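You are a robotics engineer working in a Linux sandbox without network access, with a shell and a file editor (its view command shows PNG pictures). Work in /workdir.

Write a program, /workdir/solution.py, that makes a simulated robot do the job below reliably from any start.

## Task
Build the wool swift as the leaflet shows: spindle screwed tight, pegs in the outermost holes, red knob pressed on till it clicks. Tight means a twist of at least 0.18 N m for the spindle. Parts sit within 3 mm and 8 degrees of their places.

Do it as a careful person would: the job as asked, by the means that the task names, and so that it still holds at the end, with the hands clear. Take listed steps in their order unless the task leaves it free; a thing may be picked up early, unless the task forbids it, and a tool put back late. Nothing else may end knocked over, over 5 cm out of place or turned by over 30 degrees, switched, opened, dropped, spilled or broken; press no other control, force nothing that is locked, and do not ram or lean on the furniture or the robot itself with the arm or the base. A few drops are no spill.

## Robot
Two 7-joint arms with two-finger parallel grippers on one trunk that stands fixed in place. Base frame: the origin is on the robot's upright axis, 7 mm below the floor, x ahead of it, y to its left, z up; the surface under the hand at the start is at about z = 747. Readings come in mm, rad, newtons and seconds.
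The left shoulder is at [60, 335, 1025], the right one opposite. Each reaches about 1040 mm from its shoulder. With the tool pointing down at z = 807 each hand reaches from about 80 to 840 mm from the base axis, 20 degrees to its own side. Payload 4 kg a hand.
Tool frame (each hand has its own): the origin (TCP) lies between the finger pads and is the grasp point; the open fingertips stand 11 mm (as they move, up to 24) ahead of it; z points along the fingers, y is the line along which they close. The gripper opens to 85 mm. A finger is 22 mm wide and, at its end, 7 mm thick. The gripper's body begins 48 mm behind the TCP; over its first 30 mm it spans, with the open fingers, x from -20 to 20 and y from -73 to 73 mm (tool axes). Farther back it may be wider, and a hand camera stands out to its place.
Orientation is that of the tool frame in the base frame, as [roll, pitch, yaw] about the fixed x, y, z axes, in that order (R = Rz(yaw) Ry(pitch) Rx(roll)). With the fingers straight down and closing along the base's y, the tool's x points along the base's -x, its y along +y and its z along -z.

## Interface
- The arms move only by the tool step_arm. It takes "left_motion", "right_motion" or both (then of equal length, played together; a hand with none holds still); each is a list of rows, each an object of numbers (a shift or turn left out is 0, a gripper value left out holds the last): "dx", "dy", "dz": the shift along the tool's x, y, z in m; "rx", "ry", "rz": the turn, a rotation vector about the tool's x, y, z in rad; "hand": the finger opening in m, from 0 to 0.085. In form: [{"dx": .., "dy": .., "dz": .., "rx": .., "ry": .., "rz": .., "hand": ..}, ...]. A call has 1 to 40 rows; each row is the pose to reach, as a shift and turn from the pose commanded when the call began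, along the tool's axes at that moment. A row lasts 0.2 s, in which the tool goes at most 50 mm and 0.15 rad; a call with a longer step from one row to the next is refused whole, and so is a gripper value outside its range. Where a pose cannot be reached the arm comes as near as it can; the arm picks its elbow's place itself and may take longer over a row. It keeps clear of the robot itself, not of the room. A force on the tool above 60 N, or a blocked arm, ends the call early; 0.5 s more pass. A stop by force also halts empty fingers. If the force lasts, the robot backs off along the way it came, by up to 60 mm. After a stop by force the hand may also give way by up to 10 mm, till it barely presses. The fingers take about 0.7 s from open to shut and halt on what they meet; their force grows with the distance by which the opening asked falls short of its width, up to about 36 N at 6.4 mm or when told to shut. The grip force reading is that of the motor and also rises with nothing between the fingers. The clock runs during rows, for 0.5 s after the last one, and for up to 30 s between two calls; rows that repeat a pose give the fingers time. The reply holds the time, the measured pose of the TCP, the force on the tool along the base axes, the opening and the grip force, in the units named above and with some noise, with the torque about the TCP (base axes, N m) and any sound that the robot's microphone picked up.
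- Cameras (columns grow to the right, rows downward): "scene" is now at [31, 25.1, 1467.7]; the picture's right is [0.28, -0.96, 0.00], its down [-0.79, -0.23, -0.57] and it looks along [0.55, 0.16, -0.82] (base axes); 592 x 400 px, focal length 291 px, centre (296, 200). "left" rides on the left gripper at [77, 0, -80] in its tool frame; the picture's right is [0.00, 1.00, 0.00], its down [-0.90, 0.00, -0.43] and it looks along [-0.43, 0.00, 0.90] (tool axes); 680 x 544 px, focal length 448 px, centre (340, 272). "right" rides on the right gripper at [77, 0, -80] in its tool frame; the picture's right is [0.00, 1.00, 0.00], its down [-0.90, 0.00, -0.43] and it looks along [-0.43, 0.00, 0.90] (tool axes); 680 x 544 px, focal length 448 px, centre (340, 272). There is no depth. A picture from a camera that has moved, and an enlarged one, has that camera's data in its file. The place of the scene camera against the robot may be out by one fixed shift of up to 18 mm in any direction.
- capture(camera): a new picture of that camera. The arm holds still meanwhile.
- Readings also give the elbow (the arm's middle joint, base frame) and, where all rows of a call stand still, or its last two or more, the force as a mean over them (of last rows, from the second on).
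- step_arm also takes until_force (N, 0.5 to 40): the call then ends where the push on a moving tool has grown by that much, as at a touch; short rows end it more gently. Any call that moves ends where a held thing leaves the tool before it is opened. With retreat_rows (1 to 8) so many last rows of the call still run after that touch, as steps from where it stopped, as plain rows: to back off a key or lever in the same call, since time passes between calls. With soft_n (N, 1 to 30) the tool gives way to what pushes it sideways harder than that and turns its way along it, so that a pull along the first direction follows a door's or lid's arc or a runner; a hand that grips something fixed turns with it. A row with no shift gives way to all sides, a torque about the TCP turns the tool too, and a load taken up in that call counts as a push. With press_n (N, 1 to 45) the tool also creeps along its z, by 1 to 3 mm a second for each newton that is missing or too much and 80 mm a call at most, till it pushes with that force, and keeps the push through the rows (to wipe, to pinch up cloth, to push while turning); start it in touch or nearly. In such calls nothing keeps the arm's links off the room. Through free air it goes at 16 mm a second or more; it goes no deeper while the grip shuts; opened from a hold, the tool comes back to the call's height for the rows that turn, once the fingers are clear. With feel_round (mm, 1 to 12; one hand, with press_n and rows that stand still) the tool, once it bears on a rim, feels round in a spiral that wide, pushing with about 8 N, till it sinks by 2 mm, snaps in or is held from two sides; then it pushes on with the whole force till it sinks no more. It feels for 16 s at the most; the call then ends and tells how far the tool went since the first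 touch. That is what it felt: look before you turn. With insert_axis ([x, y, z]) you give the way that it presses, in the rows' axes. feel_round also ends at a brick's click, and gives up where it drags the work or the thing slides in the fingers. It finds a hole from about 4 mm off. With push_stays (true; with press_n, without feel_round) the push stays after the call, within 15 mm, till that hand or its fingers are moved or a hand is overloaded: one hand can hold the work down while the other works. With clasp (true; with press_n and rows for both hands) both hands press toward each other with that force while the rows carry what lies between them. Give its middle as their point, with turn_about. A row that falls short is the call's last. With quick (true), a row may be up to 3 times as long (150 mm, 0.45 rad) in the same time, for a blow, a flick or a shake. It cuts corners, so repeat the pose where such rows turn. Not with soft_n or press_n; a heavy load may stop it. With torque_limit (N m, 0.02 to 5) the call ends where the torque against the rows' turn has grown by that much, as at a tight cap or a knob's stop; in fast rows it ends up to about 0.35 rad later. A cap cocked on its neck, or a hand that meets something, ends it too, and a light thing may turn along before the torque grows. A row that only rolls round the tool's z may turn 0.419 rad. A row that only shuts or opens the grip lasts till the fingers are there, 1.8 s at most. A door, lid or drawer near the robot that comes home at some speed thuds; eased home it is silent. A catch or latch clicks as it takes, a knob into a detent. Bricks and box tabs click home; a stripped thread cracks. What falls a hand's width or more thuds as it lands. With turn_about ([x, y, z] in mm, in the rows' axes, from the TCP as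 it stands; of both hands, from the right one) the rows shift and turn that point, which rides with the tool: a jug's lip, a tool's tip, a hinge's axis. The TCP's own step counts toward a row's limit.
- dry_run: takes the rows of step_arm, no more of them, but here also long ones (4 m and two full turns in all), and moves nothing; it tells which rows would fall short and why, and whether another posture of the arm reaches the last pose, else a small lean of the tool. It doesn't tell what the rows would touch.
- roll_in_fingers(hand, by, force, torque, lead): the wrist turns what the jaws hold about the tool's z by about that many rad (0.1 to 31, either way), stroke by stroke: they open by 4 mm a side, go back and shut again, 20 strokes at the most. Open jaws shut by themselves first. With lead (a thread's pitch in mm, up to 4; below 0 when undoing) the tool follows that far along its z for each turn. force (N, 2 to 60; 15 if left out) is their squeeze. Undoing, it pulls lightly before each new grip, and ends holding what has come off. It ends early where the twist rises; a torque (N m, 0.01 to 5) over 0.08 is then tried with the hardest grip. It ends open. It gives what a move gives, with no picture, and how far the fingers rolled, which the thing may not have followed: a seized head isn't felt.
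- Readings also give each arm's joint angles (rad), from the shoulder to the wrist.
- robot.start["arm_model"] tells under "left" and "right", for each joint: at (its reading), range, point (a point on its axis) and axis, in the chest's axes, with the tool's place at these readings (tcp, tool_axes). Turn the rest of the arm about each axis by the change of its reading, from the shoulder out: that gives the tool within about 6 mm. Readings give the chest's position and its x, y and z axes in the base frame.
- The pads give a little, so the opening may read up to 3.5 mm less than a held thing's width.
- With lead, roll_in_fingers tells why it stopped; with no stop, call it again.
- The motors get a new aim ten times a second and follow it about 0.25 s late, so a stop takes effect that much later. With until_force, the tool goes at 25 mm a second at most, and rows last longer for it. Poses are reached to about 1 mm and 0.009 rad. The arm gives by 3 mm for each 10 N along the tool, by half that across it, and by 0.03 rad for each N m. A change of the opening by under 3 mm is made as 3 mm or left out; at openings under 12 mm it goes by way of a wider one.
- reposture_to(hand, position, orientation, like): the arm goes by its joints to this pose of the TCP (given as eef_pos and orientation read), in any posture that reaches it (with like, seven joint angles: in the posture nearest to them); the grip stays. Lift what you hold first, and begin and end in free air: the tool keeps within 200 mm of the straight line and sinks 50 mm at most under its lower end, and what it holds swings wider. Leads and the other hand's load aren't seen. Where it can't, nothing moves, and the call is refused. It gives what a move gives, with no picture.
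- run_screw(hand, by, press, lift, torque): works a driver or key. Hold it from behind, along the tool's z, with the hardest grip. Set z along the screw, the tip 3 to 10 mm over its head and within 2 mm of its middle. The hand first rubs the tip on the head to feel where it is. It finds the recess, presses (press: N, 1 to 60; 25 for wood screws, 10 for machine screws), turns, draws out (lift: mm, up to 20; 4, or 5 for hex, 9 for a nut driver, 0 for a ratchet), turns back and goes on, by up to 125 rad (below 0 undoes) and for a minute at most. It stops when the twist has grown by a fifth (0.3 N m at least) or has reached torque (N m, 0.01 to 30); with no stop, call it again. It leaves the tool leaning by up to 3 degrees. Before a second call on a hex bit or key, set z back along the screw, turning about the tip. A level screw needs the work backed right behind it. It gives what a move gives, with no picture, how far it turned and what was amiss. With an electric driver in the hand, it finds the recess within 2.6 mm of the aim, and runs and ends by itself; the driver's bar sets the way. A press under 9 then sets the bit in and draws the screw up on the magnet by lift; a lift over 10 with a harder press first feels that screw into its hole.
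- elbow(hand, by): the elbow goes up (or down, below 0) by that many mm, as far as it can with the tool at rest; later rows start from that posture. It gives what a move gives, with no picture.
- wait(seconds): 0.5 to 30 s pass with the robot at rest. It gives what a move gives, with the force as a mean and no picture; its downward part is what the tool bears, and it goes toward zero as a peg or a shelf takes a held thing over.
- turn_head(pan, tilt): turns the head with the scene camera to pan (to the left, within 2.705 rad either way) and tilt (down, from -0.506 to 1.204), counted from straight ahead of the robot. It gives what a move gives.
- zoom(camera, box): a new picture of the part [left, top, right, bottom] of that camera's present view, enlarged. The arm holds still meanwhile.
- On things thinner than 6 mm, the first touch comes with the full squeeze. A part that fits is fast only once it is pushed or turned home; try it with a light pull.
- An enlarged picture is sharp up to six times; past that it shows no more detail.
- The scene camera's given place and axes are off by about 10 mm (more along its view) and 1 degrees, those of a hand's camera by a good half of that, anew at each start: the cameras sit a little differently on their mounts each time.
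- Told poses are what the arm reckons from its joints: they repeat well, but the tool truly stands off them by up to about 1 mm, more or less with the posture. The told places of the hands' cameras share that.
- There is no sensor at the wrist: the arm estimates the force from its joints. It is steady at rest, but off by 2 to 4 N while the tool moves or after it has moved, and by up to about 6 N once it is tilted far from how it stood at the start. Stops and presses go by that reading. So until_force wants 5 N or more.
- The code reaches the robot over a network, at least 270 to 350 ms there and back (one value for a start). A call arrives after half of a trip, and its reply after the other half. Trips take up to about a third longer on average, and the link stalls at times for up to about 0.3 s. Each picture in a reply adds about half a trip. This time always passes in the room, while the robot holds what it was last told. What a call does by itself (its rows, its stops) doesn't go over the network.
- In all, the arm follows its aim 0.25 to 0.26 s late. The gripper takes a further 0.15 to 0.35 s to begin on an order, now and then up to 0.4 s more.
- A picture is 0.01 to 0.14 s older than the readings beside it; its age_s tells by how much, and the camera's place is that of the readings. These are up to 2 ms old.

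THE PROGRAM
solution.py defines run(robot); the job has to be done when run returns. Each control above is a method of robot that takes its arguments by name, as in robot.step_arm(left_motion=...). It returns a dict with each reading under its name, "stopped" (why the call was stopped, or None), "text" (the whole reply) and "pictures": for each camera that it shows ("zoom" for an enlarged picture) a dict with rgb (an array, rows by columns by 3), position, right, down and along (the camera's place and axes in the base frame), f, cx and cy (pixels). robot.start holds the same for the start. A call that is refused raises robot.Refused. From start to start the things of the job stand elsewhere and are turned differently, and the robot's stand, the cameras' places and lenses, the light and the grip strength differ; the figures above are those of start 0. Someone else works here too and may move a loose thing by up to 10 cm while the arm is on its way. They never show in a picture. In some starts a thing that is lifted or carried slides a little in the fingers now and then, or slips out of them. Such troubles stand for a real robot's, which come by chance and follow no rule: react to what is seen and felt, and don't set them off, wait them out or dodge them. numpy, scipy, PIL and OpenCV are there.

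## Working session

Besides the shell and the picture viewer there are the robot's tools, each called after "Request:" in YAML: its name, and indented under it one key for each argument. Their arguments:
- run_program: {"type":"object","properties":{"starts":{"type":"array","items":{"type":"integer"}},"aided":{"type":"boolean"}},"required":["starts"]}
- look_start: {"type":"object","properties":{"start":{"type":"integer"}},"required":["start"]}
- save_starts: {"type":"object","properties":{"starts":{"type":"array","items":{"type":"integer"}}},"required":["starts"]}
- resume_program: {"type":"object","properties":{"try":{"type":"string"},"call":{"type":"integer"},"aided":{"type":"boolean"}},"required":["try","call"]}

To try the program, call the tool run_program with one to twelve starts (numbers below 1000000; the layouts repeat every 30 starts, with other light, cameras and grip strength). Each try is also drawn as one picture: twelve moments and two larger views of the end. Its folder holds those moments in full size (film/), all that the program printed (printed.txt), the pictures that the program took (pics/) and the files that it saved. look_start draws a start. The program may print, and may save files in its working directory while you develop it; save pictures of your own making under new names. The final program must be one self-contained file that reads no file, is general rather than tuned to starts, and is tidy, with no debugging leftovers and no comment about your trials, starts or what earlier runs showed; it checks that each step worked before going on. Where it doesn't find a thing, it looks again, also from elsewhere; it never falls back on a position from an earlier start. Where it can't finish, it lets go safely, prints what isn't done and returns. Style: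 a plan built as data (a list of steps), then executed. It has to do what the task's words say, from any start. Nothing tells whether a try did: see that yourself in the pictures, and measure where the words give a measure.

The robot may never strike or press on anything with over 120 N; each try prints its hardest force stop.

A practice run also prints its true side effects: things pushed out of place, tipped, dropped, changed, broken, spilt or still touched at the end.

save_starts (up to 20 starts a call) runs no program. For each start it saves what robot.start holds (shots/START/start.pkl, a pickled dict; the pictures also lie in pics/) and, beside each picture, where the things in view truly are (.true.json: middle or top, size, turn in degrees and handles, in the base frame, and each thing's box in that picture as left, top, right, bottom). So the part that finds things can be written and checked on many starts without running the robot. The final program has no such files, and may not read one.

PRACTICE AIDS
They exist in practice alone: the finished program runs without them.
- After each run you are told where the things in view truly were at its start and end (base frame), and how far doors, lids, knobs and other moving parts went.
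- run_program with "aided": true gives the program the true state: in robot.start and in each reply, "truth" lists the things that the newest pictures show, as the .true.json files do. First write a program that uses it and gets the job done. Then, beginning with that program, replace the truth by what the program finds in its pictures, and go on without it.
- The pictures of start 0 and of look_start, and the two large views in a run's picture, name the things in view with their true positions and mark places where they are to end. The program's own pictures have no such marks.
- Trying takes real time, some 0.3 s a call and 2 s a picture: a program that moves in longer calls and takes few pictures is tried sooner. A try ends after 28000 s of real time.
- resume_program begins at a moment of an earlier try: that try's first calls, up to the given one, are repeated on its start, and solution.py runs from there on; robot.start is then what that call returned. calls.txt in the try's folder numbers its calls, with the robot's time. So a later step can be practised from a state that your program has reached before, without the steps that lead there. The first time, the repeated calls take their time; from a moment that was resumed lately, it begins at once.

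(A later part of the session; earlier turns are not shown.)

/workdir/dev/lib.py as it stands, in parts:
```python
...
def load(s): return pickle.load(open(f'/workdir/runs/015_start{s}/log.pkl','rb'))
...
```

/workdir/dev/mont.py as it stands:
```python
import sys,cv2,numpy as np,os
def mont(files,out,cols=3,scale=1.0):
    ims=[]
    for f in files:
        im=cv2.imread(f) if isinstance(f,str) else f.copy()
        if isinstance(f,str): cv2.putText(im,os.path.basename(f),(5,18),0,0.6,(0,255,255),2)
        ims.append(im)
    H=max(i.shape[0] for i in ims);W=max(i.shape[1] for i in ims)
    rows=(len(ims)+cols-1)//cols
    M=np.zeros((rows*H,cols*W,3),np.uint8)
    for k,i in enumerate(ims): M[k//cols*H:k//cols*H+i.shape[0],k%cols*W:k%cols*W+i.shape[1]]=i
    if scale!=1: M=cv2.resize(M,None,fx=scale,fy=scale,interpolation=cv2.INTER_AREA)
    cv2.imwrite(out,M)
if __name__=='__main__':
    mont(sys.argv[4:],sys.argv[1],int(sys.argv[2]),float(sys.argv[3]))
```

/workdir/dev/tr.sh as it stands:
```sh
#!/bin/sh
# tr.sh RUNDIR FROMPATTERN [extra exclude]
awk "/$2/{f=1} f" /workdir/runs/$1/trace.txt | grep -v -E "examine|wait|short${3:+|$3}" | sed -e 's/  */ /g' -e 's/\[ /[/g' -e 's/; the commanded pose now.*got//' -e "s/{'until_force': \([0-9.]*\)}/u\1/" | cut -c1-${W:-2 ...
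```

```bash
cd /workdir && W=150 dev/tr.sh 020_start23 "insert spindle" " g [0-9.]* *$|pick |insert |STEP" | awk '$1<330' | grep -v -E "see (washer|knob|peg [234]|block) ok.*h-96"
```

```text
104 213 see spindle HELD ok 0.91 [470. -1.9 785.7] h105.5 t1.1 d [-0.1 -0. -0.6] [0.1 1.1 -0. ] ERR [0.8 0.4 0.2]
104 213 see base ok 0.72 [473.4 0. 730.4] h120.4 t0.0 d [2.6 1.9 -1.2] [0. 0. 0.1] ERR [3.4 0. -1.6]
106 215 see spindle HELD ok 0.87 [473. -0.1 762. ] h105.5 t0.5 d [0.4 -0.1 -0.5] [0.1 0.4 -0. ] ERR [0.4 -0.1 -0.5]
106 215 see base FAIL 0.57 [475.4 0.2 729.9] h120.2 t0.0 d [1.9 0.1 -0.4] [0. 0. -0.2] ERR [5.4 0.2 -2.1]
110 222 step l [464.0, -2.5, 801.5] F [0.8, -0.2, 0.5] g 38.0 u6 ["stopped in row 5 (left hand): touch"]
111 224 step l [463.9, -2.5, 801.5] F [1.1, -0.1, 0.4] g 38.0 u6 ["stopped in row 4 (left hand): touch"]
112 230 step l [459.2, -4.3, 792.5] F [1.1, -0.2, 1.1] g 38.0 {'press_n': 8, 'feel_round': 4} ['the left tool went since the first touch: [-4.7, -1.8,
113 231 step l [459.2, -4.3, 792.5] F [1.3, -0.3, 1.0] g 38.0 u6 ["stopped in row 3 (left hand): touch"]
113 231 inserted [459.2 -4.3 792.5] h-164.3 t46.6 [5.4 1.4]
119 245 see base ok 0.95 [466.9 -1.8 732. ] h119.9 t0.0 d [-6.6 -1.8 1.7] [0. 0. -0.5] ERR [-1.1 -0.8 0. ]
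122 252 step r [529.0, -109.3, 758.6] F [1.1, 0.2, 1.6] g 52.5 u8 
126 260 see base ok 0.97 [467.9 -1.5 731.8] h119.9 t0.0 d [1. 0.3 -0.2] [0. 0. -0.] ERR [-0.1 -0.5 -0.2]
130 268 step l [467.3, -1.1, 797.6] F [1.8, -0.6, 0.9] g 60.3 u8 
135 340 roll l [469.4, -1.5, 795.5] F [1.8, 0.2, -0.5] g 55.1 {'hand': 'left', 'by': 18, 'force': 15, 'torque': 0.3, 'lead': 1.0} ['fingers rolled: 15
136 410 roll l [468.3, -2.0, 793.8] F [0.2, -0.4, -0.1] g 55.1 {'hand': 'left', 'by': 18, 'force': 15, 'torque': 0.3, 'lead': 1.0} ['fingers rolled: 1
145 432 see base ok 0.68 [467.4 -3.1 731.7] h119.0 t0.0 d [-0.5 -1.6 -0.1] [0. 0. -0.9] ERR [-0.6 -1.1 -0.3]
145 432 see spindle ok 0.80 [467.4 -3.1 734.6] h119.0 t0.5 d [0. -0. -2.1] [0.4 0.3 -0. ] ERR [-0.3 -1.5 -2.9]
145 432 MEASURE spindle [0.2 -6.6]
153 456 step r [510.2, -385.3, 775.4] F [-0.4, -0.3, 1.4] g 56.3 u8 
155 459 picked right [510.6 -385.4 805.5] h-95.9 t0.1 twist -85/-89
157 464 see washer HELD FAIL 0.59 [465.2 -2.1 866.4] h13.9 t3.0 d [-1. 0. -6.4] [-0. 2.9 0. ] ERR [-1. -1.1 5.9]
157 464 see base ok 0.61 [466.3 -3.7 731.8] h118.9 t0.0 d [-1.1 -0.6 0.1] [0. 0. -0.1] ERR [-1.7 -1.7 -0.2]
160 468 see washer HELD FAIL 0.53 [466. -3.4 848.2] h13.9 t1.0 d [-0.4 0.1 -7.9] [-0. 1.2 -0. ] ERR [-0.1 -0.4 7.7]
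160 468 see base ok 0.82 [468.4 -3. 731.5] h120.1 t0.0 d [2.1 0.7 -0.4] [0. 0. 1.2] ERR [0.4 -1. -0.5]
165 482 step r [468.2, -3.0, 813.5] F [-0.6, -0.2, 2.9] g 42.0 u7.0 ["stopped in row 30 (right hand): touch"]
166 483 step r [468.3, -2.8, 813.5] F [-1.6, -1.1, 7.7] g 42.0 u7.0 
166 483 inserted [468.3 -2.8 813.5] h15.4 t0.4 [0.2 0.3]
171 493 see base ok 0.69 [467.5 -2.4 731.5] h120.0 t0.0 d [-0.9 0.7 0.1] [0. 0. -0.1] ERR [-0.5 -0.4 -0.5]
171 493 see washer ok 0.92 [467.6 -2.5 788.1] h15.3 t0.5 d [0.1 -0.1 -1.7] [0.5 0.1 -0. ] ERR [-0.4 -0.5 -2.4]
171 493 MEASURE washer [0.2 -1.5]
175 506 see lower arm ok 1.00 [545.4 311. 731.8] h0.3 t0.0 d [-0.6 -0.1 -0.1] [0. 0. -0.] ERR [0.4 -0. -0.2]
177 513 step l [510.3, 311.5, 757.3] F [0.4, 0.3, 0.8] g 52.5 u8 
179 516 picked left [511. 311.2 787.3] h0.3 t0.1 twist -3/3
181 520 see lower arm HELD ok 0.97 [474.8 -73.6 860.3] h-45.0 t0.2 d [0.7 0.1 -0.7] [0. -0. 0.2] ERR [-0.2 -0.6 -0.7]
181 520 see base ok 0.72 [469.1 -1.7 731.9] h119.0 t0.0 d [1.6 0.7 0.3] [0. 0. -1.] ERR [1.1 0.3 -0.1]
184 524 see lower arm HELD ok 0.98 [468.8 -1.6 840.2] h-45.6 t0.3 d [0.1 -0. -0.1] [0. 0.1 -0. ] ERR [0.8 -0.6 0.2]
184 524 see base FAIL 0.53 [468.2 -2.4 732. ] h118.9 t0.0 d [-1. -0.7 0.1] [0. 0. -0.1] ERR [0.2 -0.4 -0. ]
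189 536 step l [443.6, 24.2, 823.9] F [0.5, -0.5, -0.2] g 29.9 u7.0 ["stopped in row 23 (left hand): touch"]
190 537 step l [443.6, 24.2, 823.8] F [-0.5, 0.3, 3.3] g 29.9 u7.0 
190 537 inserted [443.6 24.2 823.8] h-45.5 t0.3 [0.5 0.3]
195 549 see base ok 0.80 [468.1 -2.7 731.8] h120.0 t0.0 d [-1.1 -1. -0.1] [0. 0. 1.] ERR [0.1 -0.7 -0.2]
195 549 see lower arm ok 1.00 [468.1 -2.6 798.2] h-45.7 t0.1 d [0.1 0.1 -0.9] [-0.1 0. -0.9] ERR [0.2 -1.5 -0.8]
195 549 MEASURE lower arm [0.1 -0.6]
199 560 see upper arm ok 1.00 [481.5 390.4 731.8] h0.0 t0.0 d [-0.4 0.2 -0. ] [0. 0. -0.] ERR [0.5 0.4 -0.2]
203 569 step l [427.2, 391.1, 756.9] F [0.4, 0.7, -0.1] g 51.9 u8 
206 574 picked left [426.4 390. 787.5] h0.2 t0.5 twist -21/-7
209 579 see upper arm HELD ok 0.92 [538.2 3.5 852.2] h44.4 t0.4 d [-0.1 0. -0.8] [0. -0.1 0.1] ERR [0.3 0.5 0.2]
209 579 see lower arm ok 0.95 [468.3 -1.4 798.2] h-45.6 t0.2 d [0.1 1.2 -0. ] [0.2 -0.2 0. ] ERR [0.3 -0.4 -0.8]
211 582 see upper arm HELD FAIL 0.21 [471.9 2.1 830.5] h44.5 t0.2 d [4.4 0.1 0.5] [0. -0.2 0. ] ERR [3.9 3.2 -0.5]
211 582 see lower arm FAIL 0.21 [472. -5.2 797.9] h-46.0 t1.0 d [3.7 -3.9 -0.3] [0.5 1. -0.4] ERR [4.1 -4.3 -1.1]
214 590 step l [429.1, -39.7, 824.0] F [-0.3, 0.4, 1.3] g 29.9 u7.0 ["stopped in row 18 (left hand): touch"]
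215 591 step l [429.1, -39.9, 823.8] F [-1.7, 1.0, 6.5] g 29.9 u7.0 
215 591 inserted [429.1 -39.9 823.8] h44.6 t0.7 [0.3 1.5]
220 606 see lower arm ok 1.00 [467.9 -2.7 798. ] h-45.6 t0.2 d [-0.4 -1.3 -0.2] [-0.2 0.2 -0. ] ERR [-0.1 -1.6 -1. ]
220 606 see upper arm ok 0.99 [467.9 -2.9 798.1] h44.5 t0.1 d [0. -0.3 -1.4] [0.1 0. -0. ] ERR [-0.1 -1.9 -0.9]
220 606 MEASURE upper arm [0.3 0.1]
229 628 step r [576.7, -392.3, 779.8] F [-0.6, 0.2, 2.1] g 43.5 u8 
231 632 picked right [576. -392. 810.2] h-95.6 t0.2 twist -78/-90
233 637 see knob HELD ok 0.80 [470.3 -2.1 862.6] h-0.8 t1.5 d [1.3 0. -2.1] [-0. -1.6 0. ] ERR [1.6 -1.2 1.6]
233 637 see lower arm ok 0.98 [468.3 -2.2 798.3] h-45.6 t0.4 d [0.4 0.5 0.3] [0.2 -0.4 0.1] ERR [0.2 -1.2 -0.7]
235 639 see knob HELD ok 0.91 [468.7 -2.5 840. ] h-0.4 t1.6 d [0.1 0. -0.4] [-0. -1.8 0. ] ERR [2. -0.5 2. ]
235 639 see lower arm ok 0.98 [468.1 -2.2 798.2] h-45.5 t0.2 d [-0.2 -0. -0.1] [-0.2 0.2 0.1] ERR [0.1 -1.2 -0.8]
240 648 step r [466.3, -2.7, 845.8] F [-0.4, -1.0, 2.5] g 22.0 u7.0 ["stopped in row 11 (right hand): touch"]
241 650 step r [466.4, -2.5, 845.8] F [-1.7, -0.6, 3.3] g 22.0 u7.0 ["stopped in row 5 (right hand): touch"]
242 667 step r [464.2, -1.5, 845.1] F [-6.8, -1.1, 5.8] g 22.0 {'press_n': 9.0, 'feel_round': 4} ['the right tool went since the first touch: [-2.1, 0
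243 669 step r [464.2, -1.5, 845.2] F [-4.4, -0.3, 0.0] g 22.0 u7.0 ["stopped in row 4 (right hand): touch"]
243 669 inserted [464.2 -1.5 845.2] h-0.3 t3.2 [1.1 3. ]
248 679 see lower arm ok 1.00 [466.1 -2.2 798.2] h-46.1 t0.1 d [-2. -0. -0.] [0.2 0.1 -0.6] ERR [0.1 -1.2 -0.8]
248 679 see knob ok 1.00 [466.3 -2.3 817.6] h-0.9 t0.7 d [0.3 -0. -2.1] [0.3 0.7 0. ] ERR [-0.6 -1.3 -0.4]
248 679 MEASURE knob [0.4 0.9]
252 691 step r [466.4, -1.9, 863.2] F [-0.3, 0.2, 1.5] g 0.0 u6 ["stopped in row 8 (right hand): touch"]
253 695 step r [466.2, -1.4, 861.8] F [-8.1, -7.7, 35.8] g 0.0 {'press_n': 35} ['heard: snap']
260 711 see lower arm ok 0.98 [466.4 -1.1 798.6] h-46.0 t0.2 d [0.4 1.2 0.4] [0.1 -0.1 0.1] ERR [0.4 -0.1 -0.4]
263 718 step l [566.7, 96.3, 821.0] F [0.5, 0.6, 1.1] g 52.5 u8 
268 730 see peg 1 FAIL 0.60 [437.2 -312.1 738. ] h-96.0 t0.3 d [0. 0.3 -0.1] [0.3 -0.1 -0. ] ERR [0.4 -1.1 -0. ]
268 730 TROUBLE the peg 1 is not where it was
276 747 see base ok 0.77 [466.8 -1.3 732. ] h119.9 t0.0 d [-1.3 1.4 0.1] [0. 0. -0.] ERR [0.8 -0.3 -0. ]
283 761 see peg 1 ok 0.89 [436.8 -312.1 738. ] h-96.0 t0.4 d [-0. 0.1 -0. ] [0.1 -0. -0. ] ERR [0.1 -0.8 0. ]
286 768 see lower arm ok 1.00 [465.8 -1.4 798.8] h-14.8 t0.2 d [0.7 -1.7 0. ] [-0.4 0.2 0.3] ERR [-0.2 -0.4 -0.2]
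290 777 step l [501.3, 134.3, 820.4] F [0.5, 1.0, -0.2] g 52.5 u8 
295 787 see peg 1 ok 0.63 [436.9 -311.6 738. ] h-96.0 t0.6 d [0.1 0.5 -0.1] [0.3 0.2 -0. ] ERR [0.4 -0.6 -0. ]
300 797 step r [438.4, -311.7, 806.3] F [0.6, 0.5, 2.1] g 36.5 u8 
303 802 picked right [437.3 -311.3 836.6] h-6.0 t0.9 twist -13/-10
305 804 see peg 1 HELD ok 0.81 [411.1 -203.8 849.1] h-75.1 t0.5 d [-0.1 0.1 1.1] [-0. 0.3 0. ] ERR [-0.3 -1.1 -1.9]
305 804 see lower arm ok 1.00 [465.8 -1.8 798.8] h-14.7 t0.2 d [0. -0.4 0. ] [0.3 0.1 0.3] ERR [-0.1 -0.8 -0.2]
307 806 see peg 1 HELD ok 0.71 [411.1 -205.9 826.1] h-74.6 t0.2 d [-1.4 -0. 2.3] [0. 0.3 -0. ] ERR [-2.1 -0.8 -3.9]
307 806 see lower arm ok 1.00 [465.9 -1.5 798.8] h-14.7 t0.3 d [0. 0.3 -0. ] [0. 0.1 -0. ] ERR [-0.1 -0.5 -0.2]
309 812 step r [414.7, -205.3, 873.4] F [-0.9, -0.3, -0.2] g 15.7 u12 ["stopped in row 15 (right hand): touch"]
310 814 step r [415.1, -204.9, 870.3] F [-0.4, -0.1, 1.9] g 15.7 u12 
310 814 inserted [415.1 -204.9 870.3] h15.4 t1.0 [0.8 -1.7]
315 824 see lower arm ok 1.00 [466.5 -1.7 798.5] h-14.5 t1.4 d [0.6 -0.2 -0.4] [1.2 -0.5 0.2] ERR [-0.6 -0.9 -0.5]
315 824 see peg 1 ok 0.78 [413.9 -205. 799.3] h-74.4 t1.1 d [0.1 -0.1 5.8] [-0.4 0.8 0. ] ERR [-0.6 -2. -2.7]
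315 824 MEASURE peg 1 [0.3 4. ]
319 835 step r [415.4, -206.9, 935.7] F [-2.3, -0.2, 5.6] g 0.0 u6 
320 839 step r [415.7, -207.4, 926.8] F [-2.1, -0.1, 11.4] g 0.0 {'press_n': 12} 
324 848 see lower arm ok 1.00 [466.5 -1.7 798.1] h-14.7 t1.5 d [0. 0.1 -0.4] [0.1 0. -0.1] ERR [-0.5 -0.9 -0.9]
324 848 see peg 1 ok 0.95 [413.4 -204.7 793.4] h-74.6 t1.0 d [0.1 0.2 -5.1] [-0.5 0.3 0. ] ERR [-0.6 -1.7 -1.7]
324 848 MEASURE peg 1 [0.2 -1.1]
```

```bash
cd /workdir && W=230 dev/tr.sh 020_start23 "STEP push peg 2" "see (washer|knob|block)" | head -12; python dev/mont.py tmp/m.png 3 0.5 runs/020_start23/fit_145_base.jpg runs/020_start23/fit_157_washer.jpg runs/020_start23/fit_157_base.jpg runs/020_start23/fit_268_peg1.jpg runs/020_start23/fit_307_peg1.jpg runs/020_start23/fit_315_peg1.jpg
```

```text
326 852 STEP push peg 2 into an outermost hole cpu 32
333 866 see base ok 0.80 [467.1 -1.1 731.8] h119.8 t0.0 d [0.4 0.2 -0.1] [0. 0. -0.2] ERR [0.1 -0.1 -0.2]
338 877 see peg 2 ok 0.81 [486.1 -317.5 738.1] h-96.0 t0.9 d [-0.1 -0. 0. ] [0. 0.2 0. ] ERR [-0.1 -0.7 0.1]
338 877 see peg 3 ok 0.79 [536.3 -322.4 738.1] h-95.9 t1.0 d [-0. 0.1 0. ] [0.1 0. 0. ] ERR [-1.6 -0.9 0.1]
338 877 see peg 4 ok 0.81 [585.9 -327.4 738.1] h-96.0 t0.8 d [-0. 0.1 0. ] [0.1 0. 0. ] ERR [-0.9 -0.3 0.1]
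341 886 see lower arm ok 1.00 [467. -0.8 798.3] h-15.0 t0.1 d [0.1 0.6 0.4] [-1.5 0.4 -0.2] ERR [0. 0.2 -0.7]
344 893 step l [331.8, 35.5, 819.9] F [0.8, 1.3, 1.0] g 51.9 u8 
345 895 step l [331.7, 35.3, 820.3] F [0.6, 1.1, 1.2] g 29.9 
347 902 pick peg 2
350 908 see peg 2 ok 0.73 [486.2 -317.4 738. ] h-96.0 t0.7 d [0. 0.1 -0.2] [-0.3 -0.1 0. ] ERR [-0.1 -0.3 -0. ]
352 914 step r [487.0, -316.5, 807.1] F [-0.8, -0.1, 0.8] g 36.5 u8 
353 916 step r [487.1, -317.8, 807.5] F [-0.2, 0.7, 1.5] g 13.6 
```

View /workdir/tmp/m.png

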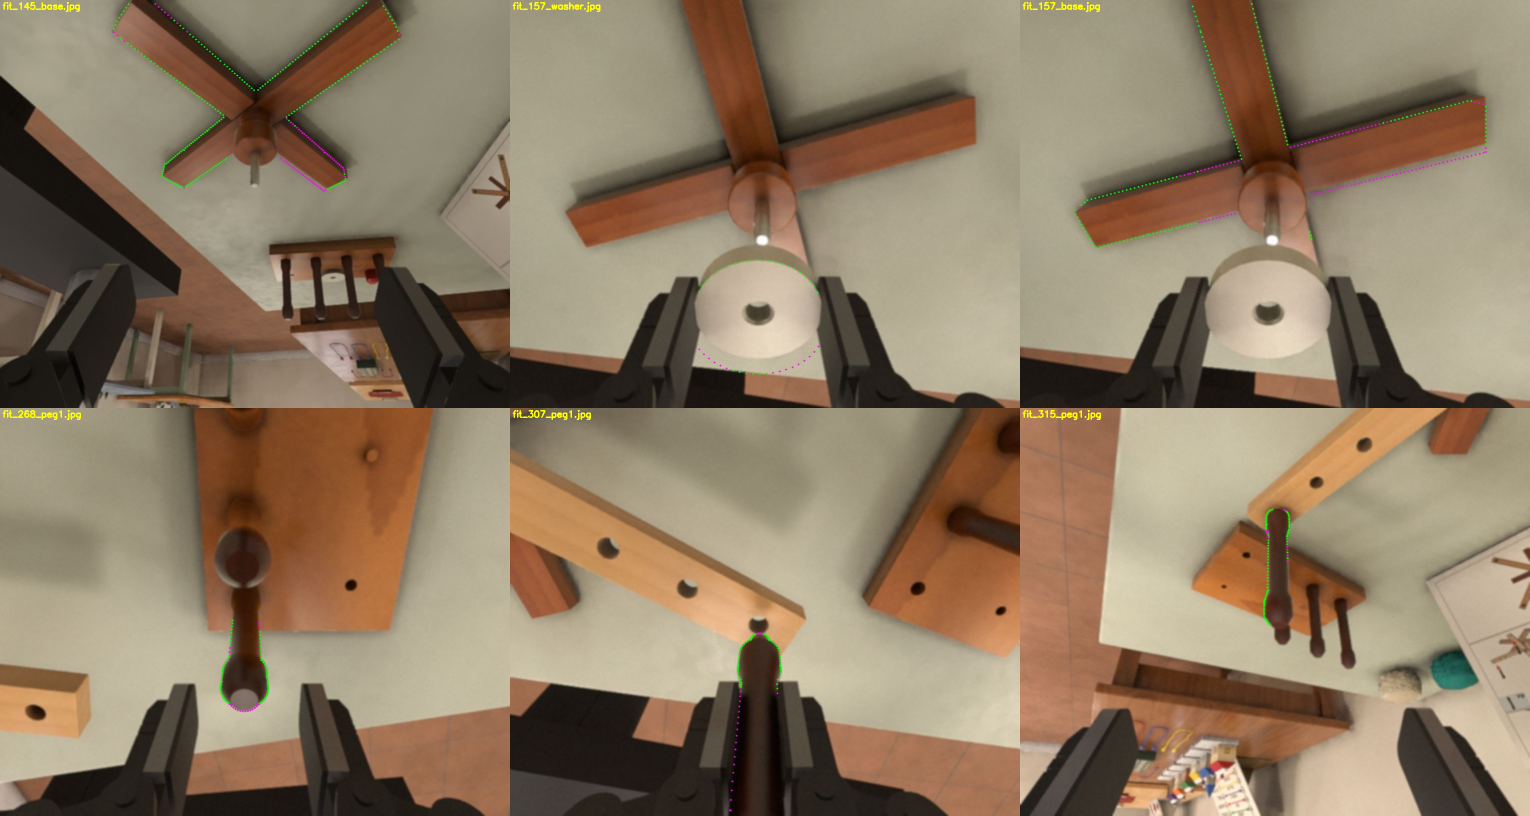

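```bash
cd /workdir && grep -n -B3 "fell short" runs/020_start23/trace.txt | cut -c1-420; grep -h "twist" runs/0{19,20}_*/trace.txt | grep picked | cut -c1-100; python - <<'EOF'
import pickle
s=pickle.load(open('/workdir/shots/0/start.pkl','rb'))
import numpy as np
np.set_printoptions(precision=3,suppress=True)
m=s['arm_model']
for side in ('left','right'):
    d=m[side]
    print(side, {k:(v if k!='joints' else None) for k,v in d.items()})
    for j in d['joints']: print(j)
print([k for k in m if k not in('left','right')])
EOF
```

```text
223-324 848  MEASURE peg 1 [ 0.2 -1.1]
224-326 852 STEP push peg 2 into an outermost hole cpu 32
225-328 859     step l [351.3, 46.4, 908.3] F [0.4, -0.7, -0.8] g 44.4  ['left hand out of reach, approached as far as the arm can: row 13 (row 13: joint 1 at its end (1 is at the shoulder); short by 9.0 mm and 0.052 rad)']
226:328 859 TROUBLE the left hand fell short
53 103  picked right [550.2 -33.5 787.2] h79.2 t0.4 twist 40/47
70 138  picked left [447.8 176.  788. ] h-87.4 t0.5 twist -53/-65
90 184  picked right [ 618.8 -466.3  792.8] h30.2 t17.2 twist 35/34
50 93  picked left [548.8  43.5 787.1] h-91.9 t0.2 twist -57/-61
64 122  picked left [509.1 194.1 787.6] h9.4 t0.1 twist 9/27
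85 168  picked right [ 403.6 -192.5  792.1] h94.5 t0.8 twist 50/70
103 207  picked left [ 574.3 -210.8  788. ] h0.2 t45.7 twist 73/108
50 98  picked right [550.4 -33.1 787.5] h79.1 t0.5 twist 43/47
72 139  picked left [447.1 177.6 787.7] h-87.5 t0.3 twist -54/-66
97 194  picked right [ 618.7 -466.   793.8] h30.1 t17.0 twist 30/34
48 92  picked left [549.1  43.5 787.5] h-91.9 t0.3 twist -72/-61
62 120  picked left [508.8 194.8 787.4] h9.1 t0.1 twist -8/26
81 164  picked right [ 403.1 -191.1  792.8] h94.8 t2.0 twist 37/67
101 206  picked left [ 574.4 -209.9  790.4] h-0.7 t43.8 twist 58/103
155 459  picked right [ 510.6 -385.4  805.5] h-95.9 t0.1 twist -85/-89
179 516  picked left [511.  311.2 787.3] h0.3 t0.1 twist -3/3
206 574  picked left [426.4 390.  787.5] h0.2 t0.5 twist -21/-7
231 632  picked right [ 576.  -392.   810.2] h-95.6 t0.2 twist -78/-90
303 802  picked right [ 437.3 -311.3  836.6] h-6.0 t0.9 twist -13/-10
354 918  picked right [ 487.6 -317.7  837.5] h-5.8 t0.7 twist -2/-9
left {'at': [-0.05603, 0.51906, -0.67178, 1.33204, 0.32027, 1.39609, 2.53649], 'range': [[-3.05433, 3.05433], [-2.19911, 2.19911], [-3.05433, 3.05433], [0.03491, 2.53073], [-3.05433, 3.05433], [-2.04204, 2.04204], [-3.05433, 3.05433]], 'point': [[60.0, 330.0, -128.4], [59.7, 335.4, 0.0], [163.5, 347.6, 182.7], [264.6, 348.2, 367.3], [430.3, 226.3, 333.5], [516.0, 166.8, 315.2], [516.3, 166.7, 147.8]], 'axis': [[0.0, 0.0, -1.0], [-0.056, 0.9984, 0.0], [0.4952, 0.0278, 0.8683], [0.4957, 0.8118, -0.3087], [0.8103, -0.5602, -0.1719], [0.5689, 0.8224, 0.0015], [0.0024, 0.0002, -1.0]], 'slides': [False, False, False, False, False, False, False], 'tcp': [516.7, 166.7, 5.7], 'tool_axes': [[-1.0, 0.0001, -0.0024], [0.0001, 1.0, 0.0002], [0.0024, 0.0002, -1.0]]}Traceback (most recent call last):
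  File "<stdin>", line 9, in <module>
KeyError: 'joints'
```

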